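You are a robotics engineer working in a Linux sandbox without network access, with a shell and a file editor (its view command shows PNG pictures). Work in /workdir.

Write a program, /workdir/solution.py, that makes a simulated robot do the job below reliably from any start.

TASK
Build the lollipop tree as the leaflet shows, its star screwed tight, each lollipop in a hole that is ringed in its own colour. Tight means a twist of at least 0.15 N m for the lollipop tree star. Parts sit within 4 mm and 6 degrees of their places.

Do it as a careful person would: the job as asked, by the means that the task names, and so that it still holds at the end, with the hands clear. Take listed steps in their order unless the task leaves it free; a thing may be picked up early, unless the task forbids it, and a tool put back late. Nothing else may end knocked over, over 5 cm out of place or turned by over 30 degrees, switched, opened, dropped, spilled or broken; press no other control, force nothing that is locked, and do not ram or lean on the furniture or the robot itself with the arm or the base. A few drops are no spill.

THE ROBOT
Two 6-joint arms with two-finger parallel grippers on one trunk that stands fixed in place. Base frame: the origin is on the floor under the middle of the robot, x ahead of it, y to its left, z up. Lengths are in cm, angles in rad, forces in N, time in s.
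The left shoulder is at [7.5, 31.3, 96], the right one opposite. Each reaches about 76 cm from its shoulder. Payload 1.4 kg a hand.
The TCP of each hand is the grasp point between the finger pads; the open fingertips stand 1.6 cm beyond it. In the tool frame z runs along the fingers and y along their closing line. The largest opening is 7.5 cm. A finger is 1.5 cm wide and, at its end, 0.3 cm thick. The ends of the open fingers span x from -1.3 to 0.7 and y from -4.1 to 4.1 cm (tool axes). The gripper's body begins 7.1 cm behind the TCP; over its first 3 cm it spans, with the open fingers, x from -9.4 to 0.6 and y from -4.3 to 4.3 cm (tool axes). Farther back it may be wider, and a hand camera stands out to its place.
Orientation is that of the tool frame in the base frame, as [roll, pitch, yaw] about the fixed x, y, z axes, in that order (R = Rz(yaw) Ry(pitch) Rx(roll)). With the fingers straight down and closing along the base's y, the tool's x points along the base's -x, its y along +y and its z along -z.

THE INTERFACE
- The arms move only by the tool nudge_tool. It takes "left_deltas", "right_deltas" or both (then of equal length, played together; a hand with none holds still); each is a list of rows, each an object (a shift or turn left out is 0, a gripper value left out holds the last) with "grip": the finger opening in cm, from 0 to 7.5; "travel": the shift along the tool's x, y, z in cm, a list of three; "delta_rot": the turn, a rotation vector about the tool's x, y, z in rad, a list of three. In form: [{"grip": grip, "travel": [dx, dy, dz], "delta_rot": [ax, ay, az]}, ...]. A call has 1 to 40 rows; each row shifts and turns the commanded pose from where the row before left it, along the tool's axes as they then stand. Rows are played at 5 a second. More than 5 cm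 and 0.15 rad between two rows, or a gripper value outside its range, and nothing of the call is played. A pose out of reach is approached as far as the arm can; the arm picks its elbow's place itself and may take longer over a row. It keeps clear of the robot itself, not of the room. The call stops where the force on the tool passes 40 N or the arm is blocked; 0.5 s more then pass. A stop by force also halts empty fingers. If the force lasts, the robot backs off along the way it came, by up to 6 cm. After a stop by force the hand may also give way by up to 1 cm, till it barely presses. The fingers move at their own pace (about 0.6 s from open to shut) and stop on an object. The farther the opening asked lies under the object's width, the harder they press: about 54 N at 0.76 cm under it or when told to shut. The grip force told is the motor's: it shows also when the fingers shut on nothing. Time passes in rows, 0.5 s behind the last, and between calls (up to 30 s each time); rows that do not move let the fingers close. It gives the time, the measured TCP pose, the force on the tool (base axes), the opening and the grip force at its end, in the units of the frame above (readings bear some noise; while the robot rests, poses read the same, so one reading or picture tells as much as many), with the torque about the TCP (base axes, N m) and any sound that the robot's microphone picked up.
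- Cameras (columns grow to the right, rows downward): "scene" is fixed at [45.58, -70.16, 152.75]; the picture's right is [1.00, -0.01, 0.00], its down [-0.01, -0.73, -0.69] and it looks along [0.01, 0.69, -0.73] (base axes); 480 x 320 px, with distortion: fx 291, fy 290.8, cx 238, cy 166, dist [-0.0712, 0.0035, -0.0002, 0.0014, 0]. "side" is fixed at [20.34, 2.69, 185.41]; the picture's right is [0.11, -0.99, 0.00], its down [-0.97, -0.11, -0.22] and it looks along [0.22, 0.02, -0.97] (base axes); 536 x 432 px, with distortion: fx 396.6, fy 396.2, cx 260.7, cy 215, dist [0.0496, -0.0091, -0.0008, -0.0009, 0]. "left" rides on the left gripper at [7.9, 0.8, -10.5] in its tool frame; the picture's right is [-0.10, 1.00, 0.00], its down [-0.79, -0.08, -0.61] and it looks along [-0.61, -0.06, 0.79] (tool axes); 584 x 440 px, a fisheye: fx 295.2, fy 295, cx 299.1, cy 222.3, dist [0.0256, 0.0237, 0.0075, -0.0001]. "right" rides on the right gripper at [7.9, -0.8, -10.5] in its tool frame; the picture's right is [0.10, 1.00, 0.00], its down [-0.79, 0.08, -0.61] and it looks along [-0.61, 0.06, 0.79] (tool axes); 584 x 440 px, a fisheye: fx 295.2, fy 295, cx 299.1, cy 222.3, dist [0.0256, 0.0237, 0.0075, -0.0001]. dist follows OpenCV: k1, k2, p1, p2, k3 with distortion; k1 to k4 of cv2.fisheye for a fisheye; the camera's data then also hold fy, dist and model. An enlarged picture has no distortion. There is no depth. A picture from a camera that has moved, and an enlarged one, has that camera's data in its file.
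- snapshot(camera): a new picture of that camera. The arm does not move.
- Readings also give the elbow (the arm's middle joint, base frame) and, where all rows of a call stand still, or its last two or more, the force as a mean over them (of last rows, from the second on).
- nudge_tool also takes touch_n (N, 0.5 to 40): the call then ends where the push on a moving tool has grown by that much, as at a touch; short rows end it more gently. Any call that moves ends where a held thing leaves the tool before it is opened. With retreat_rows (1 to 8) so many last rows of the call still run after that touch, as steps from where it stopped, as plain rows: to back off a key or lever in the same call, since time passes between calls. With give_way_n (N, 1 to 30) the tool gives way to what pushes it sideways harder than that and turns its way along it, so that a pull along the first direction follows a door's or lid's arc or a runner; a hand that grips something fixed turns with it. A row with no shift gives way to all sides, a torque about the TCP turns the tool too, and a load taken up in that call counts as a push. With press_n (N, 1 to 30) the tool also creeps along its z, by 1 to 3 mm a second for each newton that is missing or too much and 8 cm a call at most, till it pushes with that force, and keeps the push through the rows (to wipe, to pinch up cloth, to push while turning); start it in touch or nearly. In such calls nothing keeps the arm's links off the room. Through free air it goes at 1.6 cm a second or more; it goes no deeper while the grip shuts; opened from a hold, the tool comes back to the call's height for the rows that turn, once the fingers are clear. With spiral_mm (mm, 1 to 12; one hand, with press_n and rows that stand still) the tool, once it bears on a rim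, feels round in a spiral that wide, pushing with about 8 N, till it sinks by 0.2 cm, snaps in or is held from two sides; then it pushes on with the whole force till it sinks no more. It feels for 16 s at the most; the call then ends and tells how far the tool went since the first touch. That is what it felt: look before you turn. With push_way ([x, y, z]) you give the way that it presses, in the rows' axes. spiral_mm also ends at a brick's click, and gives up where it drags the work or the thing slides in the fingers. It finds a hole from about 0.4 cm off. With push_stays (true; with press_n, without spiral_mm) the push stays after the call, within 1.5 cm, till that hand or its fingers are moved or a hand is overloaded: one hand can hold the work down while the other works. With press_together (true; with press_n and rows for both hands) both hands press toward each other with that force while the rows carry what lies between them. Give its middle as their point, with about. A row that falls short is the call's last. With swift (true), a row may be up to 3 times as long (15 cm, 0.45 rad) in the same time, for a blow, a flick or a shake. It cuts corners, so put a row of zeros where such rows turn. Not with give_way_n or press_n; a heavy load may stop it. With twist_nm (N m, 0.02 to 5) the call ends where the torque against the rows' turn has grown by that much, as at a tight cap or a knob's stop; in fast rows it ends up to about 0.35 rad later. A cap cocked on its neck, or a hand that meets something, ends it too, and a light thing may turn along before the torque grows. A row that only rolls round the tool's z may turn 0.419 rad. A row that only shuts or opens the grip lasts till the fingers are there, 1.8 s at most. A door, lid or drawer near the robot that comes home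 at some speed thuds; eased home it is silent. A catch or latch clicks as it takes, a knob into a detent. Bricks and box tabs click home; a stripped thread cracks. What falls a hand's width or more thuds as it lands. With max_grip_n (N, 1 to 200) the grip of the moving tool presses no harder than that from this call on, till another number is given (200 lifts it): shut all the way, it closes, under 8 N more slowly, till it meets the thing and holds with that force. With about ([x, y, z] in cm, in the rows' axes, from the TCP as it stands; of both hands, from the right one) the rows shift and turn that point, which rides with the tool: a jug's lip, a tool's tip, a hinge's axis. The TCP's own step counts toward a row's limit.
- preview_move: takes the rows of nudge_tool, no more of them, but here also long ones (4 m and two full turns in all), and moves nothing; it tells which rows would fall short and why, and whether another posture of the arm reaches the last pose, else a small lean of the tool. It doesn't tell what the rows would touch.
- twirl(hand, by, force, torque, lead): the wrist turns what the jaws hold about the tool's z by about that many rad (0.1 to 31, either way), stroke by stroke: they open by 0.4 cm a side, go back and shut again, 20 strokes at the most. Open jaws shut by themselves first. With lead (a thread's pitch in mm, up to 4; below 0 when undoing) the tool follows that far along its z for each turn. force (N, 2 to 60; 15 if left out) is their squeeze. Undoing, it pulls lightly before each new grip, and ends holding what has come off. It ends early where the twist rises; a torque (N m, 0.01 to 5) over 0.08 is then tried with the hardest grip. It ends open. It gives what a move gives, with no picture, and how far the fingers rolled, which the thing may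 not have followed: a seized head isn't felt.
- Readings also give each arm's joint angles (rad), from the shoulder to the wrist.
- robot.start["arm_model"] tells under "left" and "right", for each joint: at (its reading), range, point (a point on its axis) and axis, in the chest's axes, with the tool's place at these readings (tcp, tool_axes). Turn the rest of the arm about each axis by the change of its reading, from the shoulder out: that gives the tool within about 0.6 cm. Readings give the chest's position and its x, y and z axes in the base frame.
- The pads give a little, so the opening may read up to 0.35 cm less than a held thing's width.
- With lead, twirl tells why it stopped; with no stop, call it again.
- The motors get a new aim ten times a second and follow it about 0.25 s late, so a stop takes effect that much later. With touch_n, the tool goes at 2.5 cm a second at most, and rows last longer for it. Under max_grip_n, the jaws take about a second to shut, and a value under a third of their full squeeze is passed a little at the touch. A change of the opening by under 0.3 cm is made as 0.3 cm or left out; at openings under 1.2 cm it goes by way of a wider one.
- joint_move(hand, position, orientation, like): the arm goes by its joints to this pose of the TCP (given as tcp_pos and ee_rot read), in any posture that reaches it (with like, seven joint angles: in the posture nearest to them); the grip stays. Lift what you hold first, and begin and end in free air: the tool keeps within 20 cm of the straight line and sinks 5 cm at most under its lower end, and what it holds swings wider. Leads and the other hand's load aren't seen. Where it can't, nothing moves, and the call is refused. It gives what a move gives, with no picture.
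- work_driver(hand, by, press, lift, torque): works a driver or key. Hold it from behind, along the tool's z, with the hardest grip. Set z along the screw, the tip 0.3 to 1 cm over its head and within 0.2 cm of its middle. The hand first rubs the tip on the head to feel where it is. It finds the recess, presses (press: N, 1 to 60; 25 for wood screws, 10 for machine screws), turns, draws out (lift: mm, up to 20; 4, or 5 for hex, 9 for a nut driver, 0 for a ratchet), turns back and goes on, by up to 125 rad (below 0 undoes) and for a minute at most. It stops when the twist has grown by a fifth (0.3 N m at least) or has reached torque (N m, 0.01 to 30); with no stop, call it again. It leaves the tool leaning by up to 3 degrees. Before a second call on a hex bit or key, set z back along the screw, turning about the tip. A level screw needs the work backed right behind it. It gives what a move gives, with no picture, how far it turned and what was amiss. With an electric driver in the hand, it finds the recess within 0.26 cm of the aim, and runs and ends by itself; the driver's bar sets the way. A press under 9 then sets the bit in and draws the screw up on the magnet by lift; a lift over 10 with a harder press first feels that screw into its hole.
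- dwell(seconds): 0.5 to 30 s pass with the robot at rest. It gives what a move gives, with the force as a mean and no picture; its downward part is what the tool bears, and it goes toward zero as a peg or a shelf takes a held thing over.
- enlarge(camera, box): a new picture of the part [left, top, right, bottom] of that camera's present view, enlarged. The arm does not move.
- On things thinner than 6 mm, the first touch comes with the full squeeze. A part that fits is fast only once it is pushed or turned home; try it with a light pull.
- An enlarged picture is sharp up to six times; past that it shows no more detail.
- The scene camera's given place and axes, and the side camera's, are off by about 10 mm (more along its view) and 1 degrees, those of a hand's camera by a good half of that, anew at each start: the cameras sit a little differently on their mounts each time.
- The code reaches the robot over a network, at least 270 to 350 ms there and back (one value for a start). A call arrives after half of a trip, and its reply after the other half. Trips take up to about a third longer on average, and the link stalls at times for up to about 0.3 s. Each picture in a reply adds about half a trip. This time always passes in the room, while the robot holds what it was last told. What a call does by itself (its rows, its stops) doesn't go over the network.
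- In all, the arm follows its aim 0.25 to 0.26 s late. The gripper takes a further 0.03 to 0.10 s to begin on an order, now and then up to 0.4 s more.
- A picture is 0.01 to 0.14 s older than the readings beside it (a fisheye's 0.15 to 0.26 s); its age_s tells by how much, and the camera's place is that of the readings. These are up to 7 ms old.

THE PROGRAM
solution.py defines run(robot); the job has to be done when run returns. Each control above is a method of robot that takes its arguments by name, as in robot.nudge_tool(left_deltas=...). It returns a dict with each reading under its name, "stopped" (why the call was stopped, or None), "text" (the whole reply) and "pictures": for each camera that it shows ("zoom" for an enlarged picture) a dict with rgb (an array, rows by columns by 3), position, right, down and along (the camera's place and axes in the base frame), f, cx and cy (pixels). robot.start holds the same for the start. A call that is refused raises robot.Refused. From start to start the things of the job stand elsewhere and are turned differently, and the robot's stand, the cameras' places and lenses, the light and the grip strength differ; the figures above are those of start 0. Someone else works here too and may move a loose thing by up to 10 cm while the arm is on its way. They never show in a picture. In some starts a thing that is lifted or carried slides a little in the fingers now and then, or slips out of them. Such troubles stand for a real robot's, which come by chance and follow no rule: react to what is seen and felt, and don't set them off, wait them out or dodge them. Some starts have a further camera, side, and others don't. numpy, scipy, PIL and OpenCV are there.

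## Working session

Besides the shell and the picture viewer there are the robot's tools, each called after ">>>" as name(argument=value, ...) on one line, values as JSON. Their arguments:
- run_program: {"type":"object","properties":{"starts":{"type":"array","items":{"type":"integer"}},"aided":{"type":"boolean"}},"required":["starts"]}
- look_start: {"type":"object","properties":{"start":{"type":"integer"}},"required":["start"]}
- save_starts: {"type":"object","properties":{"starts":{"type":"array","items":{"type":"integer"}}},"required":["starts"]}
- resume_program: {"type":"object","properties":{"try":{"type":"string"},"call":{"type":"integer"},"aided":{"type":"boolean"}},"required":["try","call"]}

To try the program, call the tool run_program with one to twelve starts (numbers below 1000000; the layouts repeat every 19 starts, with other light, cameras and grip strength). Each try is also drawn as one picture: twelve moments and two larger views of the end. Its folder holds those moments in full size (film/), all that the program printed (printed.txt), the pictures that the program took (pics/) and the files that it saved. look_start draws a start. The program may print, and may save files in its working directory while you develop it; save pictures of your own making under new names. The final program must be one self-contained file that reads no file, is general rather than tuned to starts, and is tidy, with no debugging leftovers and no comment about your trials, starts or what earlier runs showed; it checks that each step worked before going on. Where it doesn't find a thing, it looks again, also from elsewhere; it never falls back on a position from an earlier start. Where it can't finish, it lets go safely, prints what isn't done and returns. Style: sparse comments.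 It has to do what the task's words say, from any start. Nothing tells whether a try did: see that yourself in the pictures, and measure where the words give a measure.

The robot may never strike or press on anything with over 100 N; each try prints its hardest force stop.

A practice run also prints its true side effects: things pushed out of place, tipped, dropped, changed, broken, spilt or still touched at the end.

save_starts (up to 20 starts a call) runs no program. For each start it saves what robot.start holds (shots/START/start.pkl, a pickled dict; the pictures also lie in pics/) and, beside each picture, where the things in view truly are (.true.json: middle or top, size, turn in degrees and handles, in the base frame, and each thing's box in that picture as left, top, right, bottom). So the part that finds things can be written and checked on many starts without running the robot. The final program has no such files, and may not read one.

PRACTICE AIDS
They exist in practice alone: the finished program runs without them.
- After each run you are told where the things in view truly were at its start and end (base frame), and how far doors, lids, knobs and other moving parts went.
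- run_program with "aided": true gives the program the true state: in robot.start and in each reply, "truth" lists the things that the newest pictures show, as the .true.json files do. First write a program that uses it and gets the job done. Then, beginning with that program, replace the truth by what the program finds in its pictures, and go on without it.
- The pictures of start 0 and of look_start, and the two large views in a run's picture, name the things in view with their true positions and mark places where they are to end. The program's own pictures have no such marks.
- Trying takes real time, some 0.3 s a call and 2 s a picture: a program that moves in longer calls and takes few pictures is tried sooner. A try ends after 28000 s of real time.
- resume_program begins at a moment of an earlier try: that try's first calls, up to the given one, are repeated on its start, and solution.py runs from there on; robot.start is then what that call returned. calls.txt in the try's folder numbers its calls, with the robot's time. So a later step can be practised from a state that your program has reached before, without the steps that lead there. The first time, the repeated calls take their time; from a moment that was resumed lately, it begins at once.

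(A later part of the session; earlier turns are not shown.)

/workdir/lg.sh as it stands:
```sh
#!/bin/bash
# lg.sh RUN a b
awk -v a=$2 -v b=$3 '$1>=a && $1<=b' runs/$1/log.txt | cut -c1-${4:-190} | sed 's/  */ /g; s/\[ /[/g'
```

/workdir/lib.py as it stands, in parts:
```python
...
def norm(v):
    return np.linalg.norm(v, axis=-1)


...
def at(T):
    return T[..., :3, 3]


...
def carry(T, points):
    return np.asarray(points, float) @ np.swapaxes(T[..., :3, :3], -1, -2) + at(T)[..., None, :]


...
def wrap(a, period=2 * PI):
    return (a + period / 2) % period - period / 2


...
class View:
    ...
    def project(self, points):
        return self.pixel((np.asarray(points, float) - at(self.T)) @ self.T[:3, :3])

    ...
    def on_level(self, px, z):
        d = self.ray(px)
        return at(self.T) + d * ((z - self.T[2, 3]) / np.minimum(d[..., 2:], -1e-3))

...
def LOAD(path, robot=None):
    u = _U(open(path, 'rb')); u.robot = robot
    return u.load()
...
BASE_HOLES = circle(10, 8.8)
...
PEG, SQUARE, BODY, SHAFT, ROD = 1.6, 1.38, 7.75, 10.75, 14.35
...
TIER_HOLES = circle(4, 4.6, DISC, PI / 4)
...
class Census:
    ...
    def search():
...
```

>>> resume_program(try="033_start5", call=187, aided=true)

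```text
start 5: the program crashed; ended at 631 s after 205 calls; force stops 0; side effects: none; picture: runs/041_start5/film.png
truly, at the start (base frame, cm): lollipop tree trunk middle [65.4, 37.8, 75.5], turned -87.0 degrees; lollipop tree upper tier middle [32.7, 43.0, 76.4], turned 37.0 degrees; lollipop tree bead middle [33.0, -11.0, 76.2], turned -90.0 degrees; red ball lollipop middle [51.4, 43.4, 79.3], turned -90.0 degrees; orange ball lollipop middle [47.0, -32.6, 76.2], turned -90.0 degrees; green ball lollipop middle [31.0, -31.3, 76.2], turned -1.0 degrees; blue ball lollipop middle [37.1, 30.9, 76.2], turned 76.0 degrees; purple ball lollipop middle [52.2, -31.6, 76.2], turned 85.0 degrees; red ball lollipop middle [63.8, 26.7, 75.3], turned 144.0 degrees; orange ball lollipop middle [44.4, 31.4, 79.3], turned -90.0 degrees; green ball lollipop middle [39.6, -31.6, 76.2], turned 136.0 degrees; blue ball lollipop middle [45.8, 43.5, 76.2], turned -140.0 degrees; purple ball lollipop middle [57.5, 25.7, 75.3], turned 98.0 degrees; pink ball lollipop middle [44.6, -11.5, 79.3], turned -90.0 degrees; pink ball lollipop middle [47.8, 48.9, 75.3], turned 169.0 degrees; pink ball lollipop middle [51.4, -11.4, 79.3], turned -90.0 degrees
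truly, at the end (base frame, cm): lollipop tree trunk middle [43.5, 7.0, 83.6], turned -89.0 degrees; lollipop tree upper tier middle [43.4, 7.1, 86.5], turned 1.0 degrees; lollipop tree bead middle [33.0, -11.0, 76.2], turned -90.0 degrees; red ball lollipop middle [35.8, 56.9, 75.3], turned 63.0 degrees; orange ball lollipop middle [47.0, -32.6, 76.2], turned -90.0 degrees; green ball lollipop middle [31.0, -31.3, 76.2], turned -1.0 degrees; blue ball lollipop middle [37.1, 30.9, 76.2], turned 76.0 degrees; purple ball lollipop middle [52.2, -31.6, 76.2], turned 85.0 degrees; red ball lollipop middle [63.8, 26.7, 75.3], turned 145.0 degrees; orange ball lollipop middle [44.3, 31.3, 79.3], turned -90.0 degrees; green ball lollipop middle [39.6, -31.6, 76.2], turned 136.0 degrees; blue ball lollipop middle [45.8, 43.5, 76.2], turned -140.0 degrees; purple ball lollipop middle [57.5, 25.7, 75.3], turned 98.0 degrees; pink ball lollipop middle [44.6, -11.5, 79.3], turned -90.0 degrees; pink ball lollipop middle [47.8, 48.9, 75.3], turned 169.0 degrees; pink ball lollipop middle [51.3, -11.3, 79.3], turned -90.0 degrees
Traceback (most recent call last):
  File "solution.py", line 2403, in run
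    try: t.cycle(Joint(arm,t.base@pose(slot.mouth)),slot,m)
         ~~~~~~~^^^^^^^^^^^^^^^^^^^^^^^^^^^^^^^^^^^^^^^^^^^
  File "solution.py", line 2374, in cycle
    if self.line_up(j,slot.mouth,.9)>.35: self.line_up(j,slot.mouth,.9)
       ~~~~~~~~~~~~^^^^^^^^^^^^^^^^^
  File "solution.py", line 2064, in line_up
    raise Trouble(f'the {joint.thing.name} has turned in the hand')
<run_path>.Trouble: the red lollipop has turned in the hand

During handling of the above exception, another exception occurred:

Traceback (most recent call last):
  File "solution.py", line 2405, in run
    LOG('TROUBLE',e);arm.retreat(3*Z);t.recover(e);t.empty_hands();arm,j=t.hold_over(slot)
                                                                         ~~~~~~~~~~~^^^^^^
  File "solution.py", line 2363, in hold_over
    thing=min(loose,key=lambda t:self.best_pick(t,outlook)[0]);T=self.bring(thing,place,outlook);arm=thing.holder
                                                                 ~~~~~~~~~~^^^^^^^^^^^^^^^^^^^^^
  File "solution.py", line 1921, in bring
    self.pick(thing, outlook)
    ~~~~~~~~~^^^^^^^^^^^^^^^^
  File "solution.py", line 1856, in pick
    raise Lost(thing)
<run_path>.Lost: the red lollipop got lost
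```

```bash
cd /workdir; ./lg.sh 041_start5 14 300 | grep -E "ENTER|variant|BALL|TROUBLE|cage|bound" | sed 's/ F \[[^]]*\]$//; s/truth//; s/, -\?[0-9.]*)$//'; ./lg.sh 041_start5 165 300 | cut -c1-160| tail -22
```

```text
23 ENTER True 15.7
24 variant G [-0.17 -0.98 0. ] 0.77 belief [0.05 0.08 5.85]
26 cage [-0.18 -1.37 5.54] 0.91
27 BALL far [-0.62 -0.51 5.82] q 0.32  ([52.0, 6.7, 80.0], 7
28 cage [0.2 0.53 5.95] -0.05
29 cage [0.16 0.63 5.93] -0.15
32 BALL OPEN G [-0.54 0.07 5.82] q 0.7  ([52.0, 7.1, 80.0], 5
47 ENTER True 9.2
48 variant g [-0.02 1. -0. ] 0.73 belief [-0.04 0.04 5.86]
50 cage [0.11 1.43 6.08] 0.91
51 BALL far [0.27 -0.61 5.82] q 0.73  ([52.4, 6.7, 80.0], 5
52 cage [0.07 -0.63 6.13] -0.15
55 BALL OPEN g [0.25 -0.58 5.82] q 0.59  ([52.4, 6.7, 80.0], 5
60 TROUBLE the red lollipop got lost
61 TROUBLE Lost('the red lollipop got lost')
118 ENTER True 12.5
119 variant H [-0.56 0.83 0. ] 0.76 belief [-0.44 0.45 5.83]
121 BALL far [-0.53 0.8 5.82] q 0.36  ([52.0, 7.3, 80.0], 7
122 cage [0.45 -0.59 5.84] -0.23
125 BALL OPEN H [-0.51 -0.46 5.81] q 0.7  ([52.0, 6.7, 80.0], 7
140 ENTER True 7.8
141 variant h [0.52 -0.86 -0. ] 0.83 belief [0.25 -0.69 5.8 ]
143 BALL far [0.75 -0.54 5.82] q 0.61  ([52.6, 6.7, 80.0], 7
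144 cage [-0.49 0.5 5.12] -0.24
147 BALL OPEN h [0.8 0.35 5.82] q 0.48  ([52.6, 7.0, 80.0], 5
166 ENTER True 18.1
167 variant G [-0.54 0.84 0. ] 0.74 belief [0.19 -0. 5.83]
169 cage [-0.51 0.89 5.6 ] 0.55
170 BALL far [-0.07 0.42 5.82] q 0.27  ([52.6, 7.3, 80.0], 7
171 cage [0.28 -0.4 5.77] 0.02
172 cage [0.42 -0.68 5.74] -0.29
175 BALL OPEN G [0.83 0.59 5.82] q 0.66  ([52.7, 7.1, 80.0], 7
175 TROUBLE the right arm cannot go straight on
176 TROUBLE Trouble('the right arm cannot go straight on')
196 TROUBLE the red lollipop has turned in the hand
197 TROUBLE Trouble('the red lollipop has turned in the hand')
171 cage [0.28 -0.4 5.77] 0.02
172 cage [0.42 -0.68 5.74] -0.29
175 BALL OPEN G [0.83 0.59 5.82] q 0.66 truth ([52.7, 7.1, 80.0], 7, -68.0)
175 TROUBLE the right arm cannot go straight on
176 TROUBLE Trouble('the right arm cannot go straight on')
176 pick red lollipop 21.28 left ball [52.54 9.95 84. ] axis in tool [-0.34 0. -0.94] 4.22 581.8
178 stop right astray [27.1 -35.97 107.48] [3.2 0.7 2.5] 4.39
183 spot red lollipop [-0.06 -0.26 0.03] [-0. -0. -0.] q 0.82
185 spot red lollipop [-0. -0.02 0.01] [-0. -0. -0.] q 0.59
188 take left ball off [0.04 0.06 -0.05] [-0.04 -0.07 0.08]
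189 width 2.6 2.62 52.7
191 hold red lollipop [-0.19 0.02 0.76] [-0.41 -0.02 -0.91] moved [0.05 0.02 -0.14] 4.04 q 0.62
191 setting 12.33 0.19 least 19.5
194 to [0.08 -0.09 0.9 ] tip [-0.07 0.05 1.12] tilt [0.52 0.38 -0.08] F [-7.3 4.8 -2. ]
195 evidence 2.98
196 hold red lollipop [-0.11 0.02 0.81] [0.11 0.81 -0.58] moved [0.08 -0. 0.05] 62.09 q 0.45
196 TROUBLE the red lollipop has turned in the hand
197 TROUBLE Trouble('the red lollipop has turned in the hand')
197 set aside red lollipop [36.32 46.68 77.25] [0.29 0.95 0.14] 2.85
199 go left 2 [36.61 47.22 82.05] off 0.79
202 pick red lollipop 3.36 left ball [36.41 47.21 80.4 ] axis in tool [-0.26 -0.64 -0.72] 4.22 622.8
205 spot red lollipop [-0. -0. 0.] [0. -0. -0.] q 0.0
```

```bash
cd /workdir && export OMP_NUM_THREADS=1 OPENBLAS_NUM_THREADS=1; cat > t12.py <<'E'
from tl import *
import re
R=[]
for run in ['028_start4','033_start0','033_start2','033_start5','033_start15']:
    tree=None
    for line in open(f'runs/{run}/log.txt'):
        n=int(line.split()[0]) if line.split()[0].isdigit() else -1
        if '  tree [' in line: nt=n
        m=re.search(r' left \[(.*?)\].*\(\[(.*)\], (\d+),',line)
        if m:
            c=np.array(m[2].split(','),float)
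            if not(79.8<c[2]<80.6 or 89.55<c[2]<90.2): continue
            v,sh=LOAD(f'runs/{run}/dbg/{nt:04d}_tree.pkl');tree=sh[0][1]
            v,sh=LOAD(f'runs/{run}/dbg/{n:04d}_spot.pkl');B=at(sh[0][1])
            H=np.r_[BASE_HOLES,TIER_HOLES+BODY*Z];P=carry(tree,H)+5.82*Z;k=np.argmin(norm(P-B))
            b=v.on_level(v.project(B),P[k,2]);off=(b-P[k])@tree[:3,:3]
            a=np.degrees(np.arctan2(off[1],off[0]));ra=np.degrees(np.arctan2(H[k,1],H[k,0]))
            R.append((int(m[3]),k>9,abs(wrap(a,90)),abs(wrap(a-ra,90)),norm(off),round(ra),c[2]))
for r in sorted(R,key=lambda r:(r[1],r[0])): print(r[0],'tier' if r[1] else 'base','axes %.0f radial %.0f off %.2f'%r[2:5],r[5:])
E
python t12.py
```

```text
1 base axes 12 radial 24 off 0.31 (36, np.float64(80.0))
1 base axes 44 radial 28 off 0.12 (-72, np.float64(80.0))
2 base axes 2 radial 38 off 0.38 (-36, np.float64(80.0))
2 base axes 34 radial 2 off 0.30 (36, np.float64(80.0))
2 base axes 19 radial 19 off 0.53 (0, np.float64(80.0))
3 base axes 8 radial 10 off 0.46 (72, np.float64(80.0))
4 base axes 15 radial 3 off 0.40 (72, np.float64(80.0))
5 base axes 39 radial 3 off 1.32 (-144, np.float64(80.0))
5 base axes 13 radial 13 off 0.40 (180, np.float64(80.0))
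5 base axes 3 radial 3 off 0.59 (0, np.float64(80.0))
5 base axes 26 radial 26 off 0.81 (0, np.float64(80.0))
5 base axes 39 radial 3 off 0.66 (36, np.float64(80.0))
5 base axes 22 radial 14 off 0.65 (36, np.float64(80.0))
5 base axes 37 radial 1 off 0.70 (-36, np.float64(80.0))
5 base axes 20 radial 34 off 0.24 (-36, np.float64(80.0))
5 base axes 13 radial 41 off 0.07 (-36, np.float64(80.0))
5 base axes 13 radial 5 off 0.62 (72, np.float64(80.0))
5 base axes 27 radial 27 off 0.59 (0, np.float64(80.0))
5 base axes 3 radial 15 off 0.06 (-72, np.float64(80.0))
5 base axes 29 radial 11 off 0.59 (72, np.float64(80.0))
5 base axes 16 radial 2 off 0.54 (72, np.float64(80.0))
6 base axes 26 radial 8 off 0.51 (-72, np.float64(80.0))
6 base axes 40 radial 22 off 0.56 (108, np.float64(80.0))
6 base axes 2 radial 2 off 0.75 (0, np.float64(80.0))
6 base axes 18 radial 18 off 0.67 (0, np.float64(80.0))
6 base axes 40 radial 22 off 0.73 (72, np.float64(80.0))
6 base axes 44 radial 26 off 0.53 (-72, np.float64(80.0))
6 base axes 33 radial 15 off 0.68 (-72, np.float64(80.0))
6 base axes 33 radial 39 off 0.73 (72, np.float64(80.0))
6 base axes 17 radial 1 off 0.59 (-72, np.float64(80.0))
6 base axes 6 radial 6 off 0.84 (0, np.float64(80.0))
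6 base axes 3 radial 3 off 0.73 (0, np.float64(80.0))
6 base axes 24 radial 6 off 0.54 (72, np.float64(80.0))
6 base axes 2 radial 20 off 0.71 (-72, np.float64(80.0))
6 base axes 33 radial 39 off 0.74 (-72, np.float64(80.0))
6 base axes 12 radial 6 off 0.59 (72, np.float64(80.0))
6 base axes 36 radial 18 off 0.60 (72, np.float64(80.0))
7 base axes 16 radial 38 off 0.54 (36, np.float64(80.0))
7 base axes 11 radial 43 off 0.63 (144, np.float64(80.0))
7 base axes 19 radial 37 off 0.64 (72, np.float64(80.0))
7 base axes 18 radial 36 off 0.83 (-108, np.float64(80.0))
7 base axes 13 radial 41 off 0.83 (36, np.float64(80.0))
7 base axes 1 radial 19 off 0.66 (72, np.float64(80.0))
7 base axes 8 radial 26 off 0.71 (72, np.float64(80.0))
7 base axes 26 radial 44 off 0.74 (-72, np.float64(80.0))
7 base axes 19 radial 35 off 0.84 (36, np.float64(80.0))
7 base axes 22 radial 40 off 0.77 (72, np.float64(80.0))
7 base axes 42 radial 42 off 0.92 (0, np.float64(80.0))
7 base axes 33 radial 39 off 0.68 (72, np.float64(80.0))
8 base axes 25 radial 43 off 0.87 (-72, np.float64(80.0))
8 base axes 38 radial 38 off 0.98 (0, np.float64(80.0))
8 base axes 14 radial 40 off 1.08 (36, np.float64(80.0))
8 base axes 10 radial 44 off 0.96 (36, np.float64(80.0))
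9 base axes 35 radial 37 off 0.71 (72, np.float64(80.0))
3 tier axes 16 radial 29 off 0.35 (135, np.float64(89.7))
5 tier axes 37 radial 8 off 0.76 (-135, np.float64(89.7))
7 tier axes 5 radial 40 off 0.38 (45, np.float64(89.7))
8 tier axes 23 radial 22 off 0.50 (-45, np.float64(89.7))
```

```bash
cd /workdir && export OMP_NUM_THREADS=1 OPENBLAS_NUM_THREADS=1; sed -i 's/R.append(.*/R.append((int(m[3]),k>9,(off@turn(Z,np.radians(ra))[:3,:3])[:2],round(ra),run[4:],n))/; s/^for r in sorted.*/for r in sorted(R,key=lambda r:(r[1],r[0])): print(*r) if r[0] in (5,6) else 0/' t12.py; python t12.py
```

```text
5 False [1.32 0.07] -144 start4 1071
5 False [0.39 0.09] 180 start4 1122
5 False [ 0.59 -0.03] 0 start0 552
5 False [-0.36  0.73] 0 start0 613
5 False [0.66 0.03] 36 start0 862
5 False [0.16 0.63] 36 start2 551
5 False [0.01 0.7 ] -36 start2 777
5 False [-0.14 -0.2 ] -36 start2 936
5 False [0.05 0.06] -36 start2 960
5 False [-0.06  0.62] 72 start2 1152
5 False [0.27 0.52] 0 start5 235
5 False [0.02 0.06] -72 start5 1290
5 False [0.12 0.58] 72 start15 1339
5 False [-0.02  0.54] 72 start15 1421
6 False [ 0.07 -0.5 ] -72 start4 768
6 False [-0.52 -0.22] 108 start4 807
6 False [-0.02  0.75] 0 start0 293
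6 False [0.21 0.64] 0 start0 317
6 False [ 0.68 -0.28] 72 start0 1603
6 False [-0.47 -0.23] -72 start0 1955
6 False [ 0.18 -0.66] -72 start0 2108
6 False [-0.57  0.46] 72 start2 1182
6 False [-0.59  0.01] -72 start2 1494
6 False [-0.08  0.84] 0 start5 442
6 False [ 0.73 -0.04] 0 start5 542
6 False [ 0.54 -0.06] 72 start5 911
6 False [-0.24 -0.67] -72 start5 1245
6 False [ 0.47 -0.57] -72 start5 1312
6 False [-0.06  0.59] 72 start15 1131
6 False [0.18 0.57] 72 start15 1153
5 True [-0.76  0.1 ] -135 start4 2245
```

```bash
cd /workdir
cat dev/p6.py dev/p8a.py
```

```text
# ---------------------------------------------------------------- choosing grasps

BACK = 6.0
NEVER = 1e3
REGRASP = 16
NOTCHES = 48


class Grasp:
    """A tool pose in a part's frame that closes on the part's axis at a height, slanted from that axis.

    bother counts against taking the part this way and finish against setting it in place this way."""

    def __init__(self, zone, width, height, slant, depth, roll=0, across=-0.3, skew=0, bother=0.0, finish=NEVER):
        self.zone, self.width, self.bother, self.finish = zone, width, bother, finish
        self.point = np.array([across, 0, depth])
        self.G = pose(height * Z) @ turn(Z, np.radians(roll)) @ turn(X, np.radians(skew)) @ turn(Y, PI - np.radians(slant)) @ pose(-self.point)

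    def follows(self, grasp):
        return self.zone != grasp.zone or self.zone == 'side'


def grasps_of(kind):
    steep = [s * sign for s in range(45, 136, 15) for sign in (1, -1)]
    if kind == 'lollipop':
        upright = itertools.product(range(-10, 41, 10), (-40, -30, -15, 15, 30, 40), [0.9])
        lying = itertools.product((60, 80, 100), (-30, 30), [0.85])
        for slant, skew, depth in [*itertools.product(range(-120, 121, 10), [0], (0.5, 0.85)), *upright, *lying]:
            finish = ((slant - 10) / 23) ** 2 + (skew / 50) ** 2 + (slant < 0) if -10 <= slant <= 50 else NEVER
            yield Grasp('ball', 2.62, 0, slant, depth, across=-0.2, skew=skew, bother=depth, finish=finish)
        for height, slant, (depth, risk) in itertools.product((2.8, 3.4, 4.2, 5.2, 6.2), steep, ((0.6, 0.2), (0.95, 0.9), (1.2, 3))):
            yield Grasp('stick', 2 * STICK, -height, slant, depth, bother=risk + 0.2 * abs(height - 4.2) + abs(abs(slant) - 90) / 60)
    if kind == 'trunk':
        for slant in range(-100, 101, 10):
            yield Grasp('shaft', SQUARE, 9.4, slant, 0.3, finish=((slant - 35) / 30) ** 2 if 0 <= slant <= 70 else NEVER)
        for height, slant, roll, depth in itertools.product((2.5, 4), steep, range(0, 90, 15), (0.3, 0.7)):
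            yield Grasp('body', 3.0, height, slant, depth, roll, bother=depth + 0.2 * abs(height - 4) + abs(abs(slant) - 90) / 60)
    if kind == 'tier':
        for slant, roll in itertools.product(range(0, 51, 10), range(0, 90, 10)):
            yield Grasp('hub', 3.3, DISC + 0.1 + 0.5 * np.sin(np.radians(slant)), slant, 1.6, roll, 0.1, finish=((slant - 10) / 20) ** 2)
    if kind == 'bead':
        for slant, height in itertools.product(range(-170, 181, 10), (0.9, 1.3, 1.7)):
            yield Grasp('side', 2.8, height, slant, 0.7, bother=abs(height - 1.5), finish=((slant - 20) / 30) ** 2 if 0 <= slant <= 70 else NEVER)
    if kind == 'star':
        for slant in range(-100, 101, 10):
            yield Grasp('plate', 1.12, 3.9 + 0.2 * (10 < slant < 80), slant, 0.7, finish=((slant - 50) / 50) ** 2 if 0 <= slant <= 90 else NEVER)
        for slant, roll, depth in itertools.product(steep, range(0, 180, 15), (0.5, 0.9)):
            yield Grasp('hub', 2.65, 0.75, slant, depth, roll, 0, bother=depth + abs(abs(slant) - 90) / 60,
                        finish=1 + (slant / 90) ** 2 if 50 < slant < 100 else NEVER)


def suits(grasp, kind):
    """Whether the hand gets there without meeting the rest of the part."""
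    shut, coming = spheres(grasp.G, hand(grasp.width + 0.16)), spheres(grasp.G @ pose(-np.arange(0.5, BACK)[:, None] * Z), hand(grasp.width + 0.6))
    return min(gaps(shut, SOLIDS[kind]).min(), gaps(coming, SOLIDS[kind]).min()) > -0.02


GRASPS = {kind: [g for g in grasps_of(kind) if suits(g, kind)] for kind in SHAPES}
SYMMETRY = {'lollipop': 24, 'trunk': 4, 'tier': 4, 'bead': 24, 'star': 2}
ENTRY = {'lollipop': -TIP, 'trunk': -PEG, 'tier': 0, 'bead': 0, 'star': 0}
SUNK = {'lollipop': 1.5, 'trunk': PEG, 'tier': SHAFT - BODY, 'bead': ROD - BODY - HUB, 'star': 0}
RISE = {'lollipop': 3.0, 'trunk': 3.0, 'tier': 8.0, 'bead': 4.8, 'star': 2.2}


def spins(count):
    return turn(Z, np.arange(count) * 2 * PI / count)


def pinch(gap):
    """The cost of a narrow gap."""
    return np.where(gap > -0.1, 5 * np.exp(-np.maximum(gap, -0.1) / 0.25) + 0.5 * np.exp(-np.abs(gap)), NEVER)


def strain(q):
    """The cost of a posture near the joints' limits or the stretched arm."""
    room = leeway(q)
    return np.where(room > 0.03, 2 * np.exp(-np.abs(room) / 0.08) + 2 * np.exp(-(np.nan_to_num(q[..., 2]) - LOW[2]).clip(0) / 0.15), NEVER)


def sweeps(cost):
    """From costs for each notch of a full turn, how many notches the hand can go on clockwise from each."""
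    return np.cumprod([np.roll(cost < 2.5, k, -2) for k in range(32)], 0).sum(0) - 1


def padded(balls):
    return balls * [1, 1, 1, 1.25] + [0, 0, 0, 0.12]


def crowding(arm, hold, width, G, widths):
    """The cost of a second hand taking a part at each of G while the first has it in a hold."""
    first = padded(np.vstack([spheres(hold @ pose(-back * Z), arm.gripper(width + 1.2)) for back in (0, 2.5, 5)]))
    gap = np.zeros(len(G))
    for width in set(widths):
        second = spheres(G[widths == width] @ pose(-np.array([0, 3])[:, None, None] * Z), padded(arm.gripper(width + 1.6)))
        gap[widths == width] = gaps(second, [], first).min((0, 2))
    return pinch(gap / 2 - 0.1)


class Planner(Table):
    passing = {}

    def awkwardness(self, kind):
        """For each grasp, how hard it is to hand the part on from it."""
        if kind not in self.passing:
            grasps, costs = GRASPS[kind], []
            for grasp in grasps:
                others = [g for g in grasps if g.follows(grasp)]
                others = self.random.choice([g for g in others if g.finish < 2] or others or grasps, 60)
                G = self.random.choice(spins(SYMMETRY[kind]), 60) @ np.array([g.G for g in others])
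                costs.append(np.sort(crowding(self.arms[0], grasp.G, grasp.width, G, np.array([g.width for g in others])))[1])
            self.passing[kind] = 3 + 2 * np.array(costs)
        return self.passing[kind]

    def trial(self, arm, T, stages, skip, give=0.0):
        """The cost of tool poses, each tried in stages: a shift in the room, a step back and an opening.

        give is how far the hand may count on being pushed aside at the end of its way."""
        paths = [arm.ik(pose(shift) @ T @ pose(-back * Z)) for shift, back, _ in stages]
        cost = np.max([strain(q) for q in paths], 0)
        gap = np.full(cost.shape, FAR)
        for q, (shift, back, width) in zip(paths, stages):
            alive = (cost < NEVER) & (gap > -0.1)
            more = give * max(1 - (back + norm(shift)) / 2, 0)
            gap[alive] = np.minimum(gap[alive], self.clearance(arm, q[alive], width, skip, None, alone=True) + more)
        return cost + pinch(gap)

    def settings(self, arm, thing, holds, width, places):
        """Tool poses that set the thing in each place, for each hold and each way round, and their costs."""
        T = np.asarray(places)[:, None, None] @ spins(4 if SYMMETRY[thing.kind] == 4 else NOTCHES)[:, None] @ np.asarray(holds)
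        rise, loose = RISE[thing.kind], width + 0.8
        stages = [(0 * Z, back, loose) for back in (0, 1.5, 3, 5)] + [(z * Z, 0, width) for z in (rise / 2, rise)]
        cost = self.trial(arm, T, stages, [thing])
        alive = cost < NEVER
        slim, hover = thing.kind == 'lollipop', (SUNK[thing.kind] + 0.9) * Z
        shown = carry((T @ inv(np.asarray(holds)))[alive], hover + (ENTRY[thing.kind] + np.array([[0], [3]][:1 + slim])) * Z)[:, :, None]
        lines = shown + (at(T[alive] @ arm.eye)[:, None, None] + hover - shown) * np.linspace(0.1, 0.85, 18)[:, None]
        free = gaps(np.pad(lines, [(0, 0)] * 3 + [(0, 1)]), self.solids([thing])).min((1, 2))
        cost[alive] += (3 + 7 * slim) * np.clip(1 - free / 0.7, 0, 1) ** 2
        if thing.kind == 'star':
            cost += 4 * (1 - sweeps(cost).clip(0, 18) / 18)
        return T, cost

    def outlook(self, thing, places):
        """For each arm and grasp, the cost of getting the thing into a place from there."""
        grasps = GRASPS[thing.kind]
        last = [k for k, g in enumerate(grasps) if g.finish < NEVER]
        costs = {arm: np.full(len(grasps), NEVER) for arm in self.arms}
        for arm in self.arms:
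            for width in {grasps[k].width for k in last}:
                alike = [k for k in last if grasps[k].width == width]
                cost = self.settings(arm, thing, [grasps[k].G for k in alike], width, places)[1]
                costs[arm][alike] = 1.5 * cost.min((0, 1)) + [grasps[k].finish for k in alike]
        passing = np.array([[g.bother if g.follows(held) else NEVER for g in grasps] for held in grasps]) + self.awkwardness(thing.kind)[:, None]
        for arm in self.arms * 2:
            costs[arm] = np.minimum(costs[arm], (passing + costs[self.other(arm)]).min(1))
        return {arm: np.minimum(cost, min(c.min() for c in costs.values()) + REGRASP) for arm, cost in costs.items()}

    def best_pick(self, thing, outlook):
        """Cost, arm, grasp, its pose on the thing and the opening for the best way to pick the thing up."""
        grasps = GRASPS[thing.kind]
        G = spins(SYMMETRY[thing.kind])[:, None] @ np.array([g.G for g in grasps])
        T = thing.T @ G
        widths = np.array([g.width for g in grasps])
        best = (NEVER, None, None, None, None)
        for (spare, give), arm, width in itertools.product(((1.6, 0), (0.8, 0), (0.8, 0.7)), self.arms, sorted(set(widths))):
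            base = outlook[arm] + [g.bother for g in grasps] + pinch(np.array(spare / 2)) + 0.5 * (1 + axis(T)[..., 2]) + 22 * give
            for failed in thing.failures:
                base = base + 8 * np.exp(-(norm(T - failed).sum(-1) / 1.5) ** 2)
            chosen = np.argwhere((widths == width) & (base < best[0]) & (axis(T)[..., 2] < -0.1))
            stages = [(0 * Z, back, width + spare) for back in (0, 1, 2, 3.5)] + [(0 * Z, BACK, 5), (4 * Z, 0, width)]
            if len(chosen):
                cost = base[tuple(chosen.T)] + self.trial(arm, T[tuple(chosen.T)], stages, [thing], give)
                spin, k = chosen[np.argmin(cost)]
                if cost.min() < best[0]:
                    best = (cost.min(), arm, grasps[k], G[spin, k], width + spare)
        return best

    def best_meeting(self, giver, outlook, limit):
        """The giver's joint angles, and the taker's grasp with its pose on the thing, for handing the load over; or None."""
        thing, taker = giver.load, self.other(giver)
        grasps = GRASPS[thing.kind]
        G = spins(SYMMETRY[thing.kind])[:, None] @ np.array([g.G for g in grasps])
        cost = np.tile(outlook[taker] + [g.bother if g.follows(giver.grasp) else NEVER for g in grasps], (len(G), 1))
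        alive = cost < min(cost.min() + 4, limit)
        cost[~alive] = NEVER
        cost[alive] += crowding(giver, giver.hold, giver.width, G[alive], np.array([g.width for g in grasps])[alive.nonzero()[1]])
        options = np.argwhere(cost < min(cost.min() + 2.5, NEVER))
        if cost.min() > limit:
            return None

        count = 30000
        spots = carry(self.mat, self.random.uniform([-8, -24, 7], [12, 24, 26], (count, 3)))
        tools = pose(spots, Rotation.from_quat(self.random.normal(size=(count, 4))).as_matrix())
        q = giver.ik(tools)
        keep = np.flatnonzero((strain(q) < 1) & (axis(tools)[:, 2] < 0.3))[:1500]
        keep = keep[self.clearance(giver, q[keep], alone=True) > 2.5]
        pairs = np.repeat(keep, 60)
        spin, k = options[self.random.integers(len(options), size=len(pairs))].T
        T = tools[pairs] @ inv(giver.hold) @ G[spin, k]
        total = (cost[spin, k] + strain(q[pairs]) + strain(taker.ik(T)) + 0.08 * (spots[pairs, 2] - self.floor)
                 + 0.3 * np.abs(q[pairs] - giver.q).max(1) + 1.0 * (norm(spots[pairs, :2] - self.base[:2, 3]) < 13))
        LOG('   meeting', len(options), cost.min(), len(keep), (total < NEVER).sum(), total.min()) if OFF == '2' else 0  #D
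        for n in np.argsort(total)[:min(400, (total < NEVER).sum())]:
            path = taker.ik(T[n] @ pose(-np.array([0, 3, BACK])[:, None] * Z))
            away = giver.ik(tools[pairs[n]] @ pose(-np.array([0, 5])[:, None] * Z))
            if strain(np.r_[path, away]).max() < 1.5 and self.clearance(giver, away, alone=True).min() > 2:
                if self.clearance(taker, path, 5, alone=True).min() > 2 and self.apart(giver, away, taker, path, grasps[k[n]].width + 1.6):
                    return q[pairs[n]], grasps[k[n]], G[spin[n], k[n]]
        return None

    @staticmethod
    def apart(giver, away, taker, path, width):
        first, second = giver.body(away)[0].reshape(-1, 4), taker.body(path, width)[0].reshape(-1, 4)
        return gaps(padded(first), [], padded(second)).min() > 0


# ---------------------------------------------------------------- the star

PLATE = [g for g in GRASPS['star'] if g.zone == 'plate' and g.finish < NEVER]
NOTCH = 2 * PI / NOTCHES
TIGHT = 0.27


class Turner(Fitter):
    def best_stroke(self, star):
        """Arm, grasp, its pose on the star and the number of notches for the next clockwise stroke."""
        T = star.T @ spins(NOTCHES)[:, None] @ np.array([g.G for g in PLATE])
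        stages = [(0 * Z, 0, 2.7), (0 * Z, 2.5, 4), (0 * Z, BACK, 5)]
        reach = sweeps(np.array([self.trial(arm, T, stages, [star]) for arm in self.arms]))
        onward = reach.max((0, 2))
        onward = np.maximum(onward, np.roll(onward, NOTCHES // 2))
        options = [(n + 0.8 * min(onward[spin - n + d] for d in (-1, 0, 1)) - 2 * PLATE[k].finish, a, k, spin, n)
                   for a, k, spin in itertools.product((0, 1), range(len(PLATE)), (0, NOTCHES // 2)) for n in range(1, reach[a, spin, k] + 1)]
        if not options:
            raise Trouble('the star is out of reach')
        _, a, k, spin, n = max(options)
        return self.arms[a], PLATE[k], spins(NOTCHES)[spin] @ PLATE[k].G, n

    def stroke(self, arm, notches):
        """Turns the held star clockwise and lets it go; gives the twist beyond the arm's friction if that is tight, else 0."""
        star = arm.load
        start = pose(-0.2 * Z) @ arm.bias @ star.T
        turned, firm = 0.0, []
        while turned < notches - 0.1 and len(firm) < 6 and (len(firm) < 2 or np.mean(firm[-2:]) < TIGHT):
            steps = turned + np.linspace(0, 0.4 if firm else min(3, notches - turned), 2 if firm else 4)[1:]
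            path = arm.ik(start @ turn(Z, -steps * NOTCH) @ arm.hold)
            if leeway(path).min() < 0:
                break
            arm.play(list(path), **({} if firm else {'twist_nm': 0.18}))
            turned = steps[-1] if not arm.stopped else max(turned + 0.3, -rotvec(inv(start) @ star.T)[2] / NOTCH)
            net = arm.torque[2] - np.median(arm.idle_twist)
            firm = firm + [net] if net > 0.15 or (arm.stopped and not firm) else []
            LOG('      turn', turned * 7.5, 'w', arm.width, 'M', arm.torque[2], 'net', net) if firm else 0  #D
            if not firm:
                arm.idle_twist.append(arm.torque[2])
        self.let_go(arm, 1.8)
        twist_felt = np.mean(firm[-2:]) if len(firm) > 1 else 0
        return twist_felt if twist_felt >= TIGHT or len(firm) == 6 else 0

    def tighten(self, star):
        """Screws the star down, the hands taking turns."""
        for _ in range(40):
            arm, grasp, G, notches = self.best_stroke(star)
            self.park(self.other(arm))
            self.go(arm, arm.ik(star.T @ G @ pose(-BACK * Z)), 4.0)
            if not self.spot(arm, star, [], 2):
                raise Lost(star)
            LOG('stroke', arm.name, notches, at(inv(self.base) @ star.T), arm.robot.clock)  #D
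            arm.slide(arm.bias @ star.T @ G, 6)
            if self.close(arm, star, grasp, G, 4.0) and self.stroke(arm, notches):
                return
        raise Trouble('the star does not get tight')

    def screw(self, arm):
        """Starts the star, which the arm holds on the rod, on its thread and screws it tight."""
        star = arm.load
        T = star.T @ turn(Z, -np.arange(1, 13) * NOTCH) @ arm.hold
        self.stroke(arm, np.cumprod(self.trial(arm, T, [(0 * Z, 0, arm.width + 1.8), (0 * Z, 5, arm.width + 1.8)], [star]) < 4).sum())
        self.tighten(star)
```

```bash
cd /workdir && ls dev runs | head -100 && cat build.sh && wc -l dev/*.py
```

```text
dev:
dbg.py
e1.py
e2.py
e3.py
e4.py
e5.py
e6.py
e7.py
e8.py
e9.py
p1.py
p2.py
p2a.py
p2b.py
p2c.py
p3.py
p4.py
p5.py
p6.py
p7.py
p8.py
p8a.py
p9.py
x0.py
x1.py

runs:
002_start0
003_start0
004_start1
004_start10
004_start11
004_start15
004_start16
004_start17
004_start18
004_start2
004_start3
004_start6
004_start7
004_start8
005_start16
005_start17
006_start16
007_start16
008_start16
009_start0
010_start1
010_start10
010_start11
010_start14
010_start17
010_start2
010_start5
010_start9
011_start14
012_start14
013_start14
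014_start0
014_start10
014_start14
014_start17
015_start1
015_start11
015_start13
015_start15
015_start2
015_start3
015_start4
015_start5
015_start6
015_start7
015_start8
015_start9
016_start16
016_start18
017_start3
017_start4
018_start4
019_start4
020_start4
021_start4
022_start4
023_start4
024_start4
025_start4
026_start4
027_start4
028_start1
028_start3
028_start4
028_start5
029_start4
030_start4
031_start4
032_start4
033_start0
033_start15
033_start2
#!/bin/bash
# build.sh [extra files] -> solution.py (debug build) and lib.py
cd /workdir; cat dev/p1.py dev/dbg.py dev/p[2-9]*.py > lib.py; cat lib.py "$@" > solution.py
    60 dev/dbg.py
    46 dev/e1.py
    34 dev/e2.py
     2 dev/e3.py
    18 dev/e4.py
    13 dev/e5.py
    23 dev/e6.py
    21 dev/e7.py
     6 dev/e8.py
    10 dev/e9.py
   244 dev/p1.py
   112 dev/p2.py
    51 dev/p2a.py
   179 dev/p2b.py
   300 dev/p2c.py
   173 dev/p3.py
   195 dev/p4.py
   204 dev/p5.py
   216 dev/p6.py
   198 dev/p7.py
   184 dev/p8.py
    65 dev/p8a.py
   178 dev/p9.py
    87 dev/x0.py
   103 dev/x1.py
  2722 total
```

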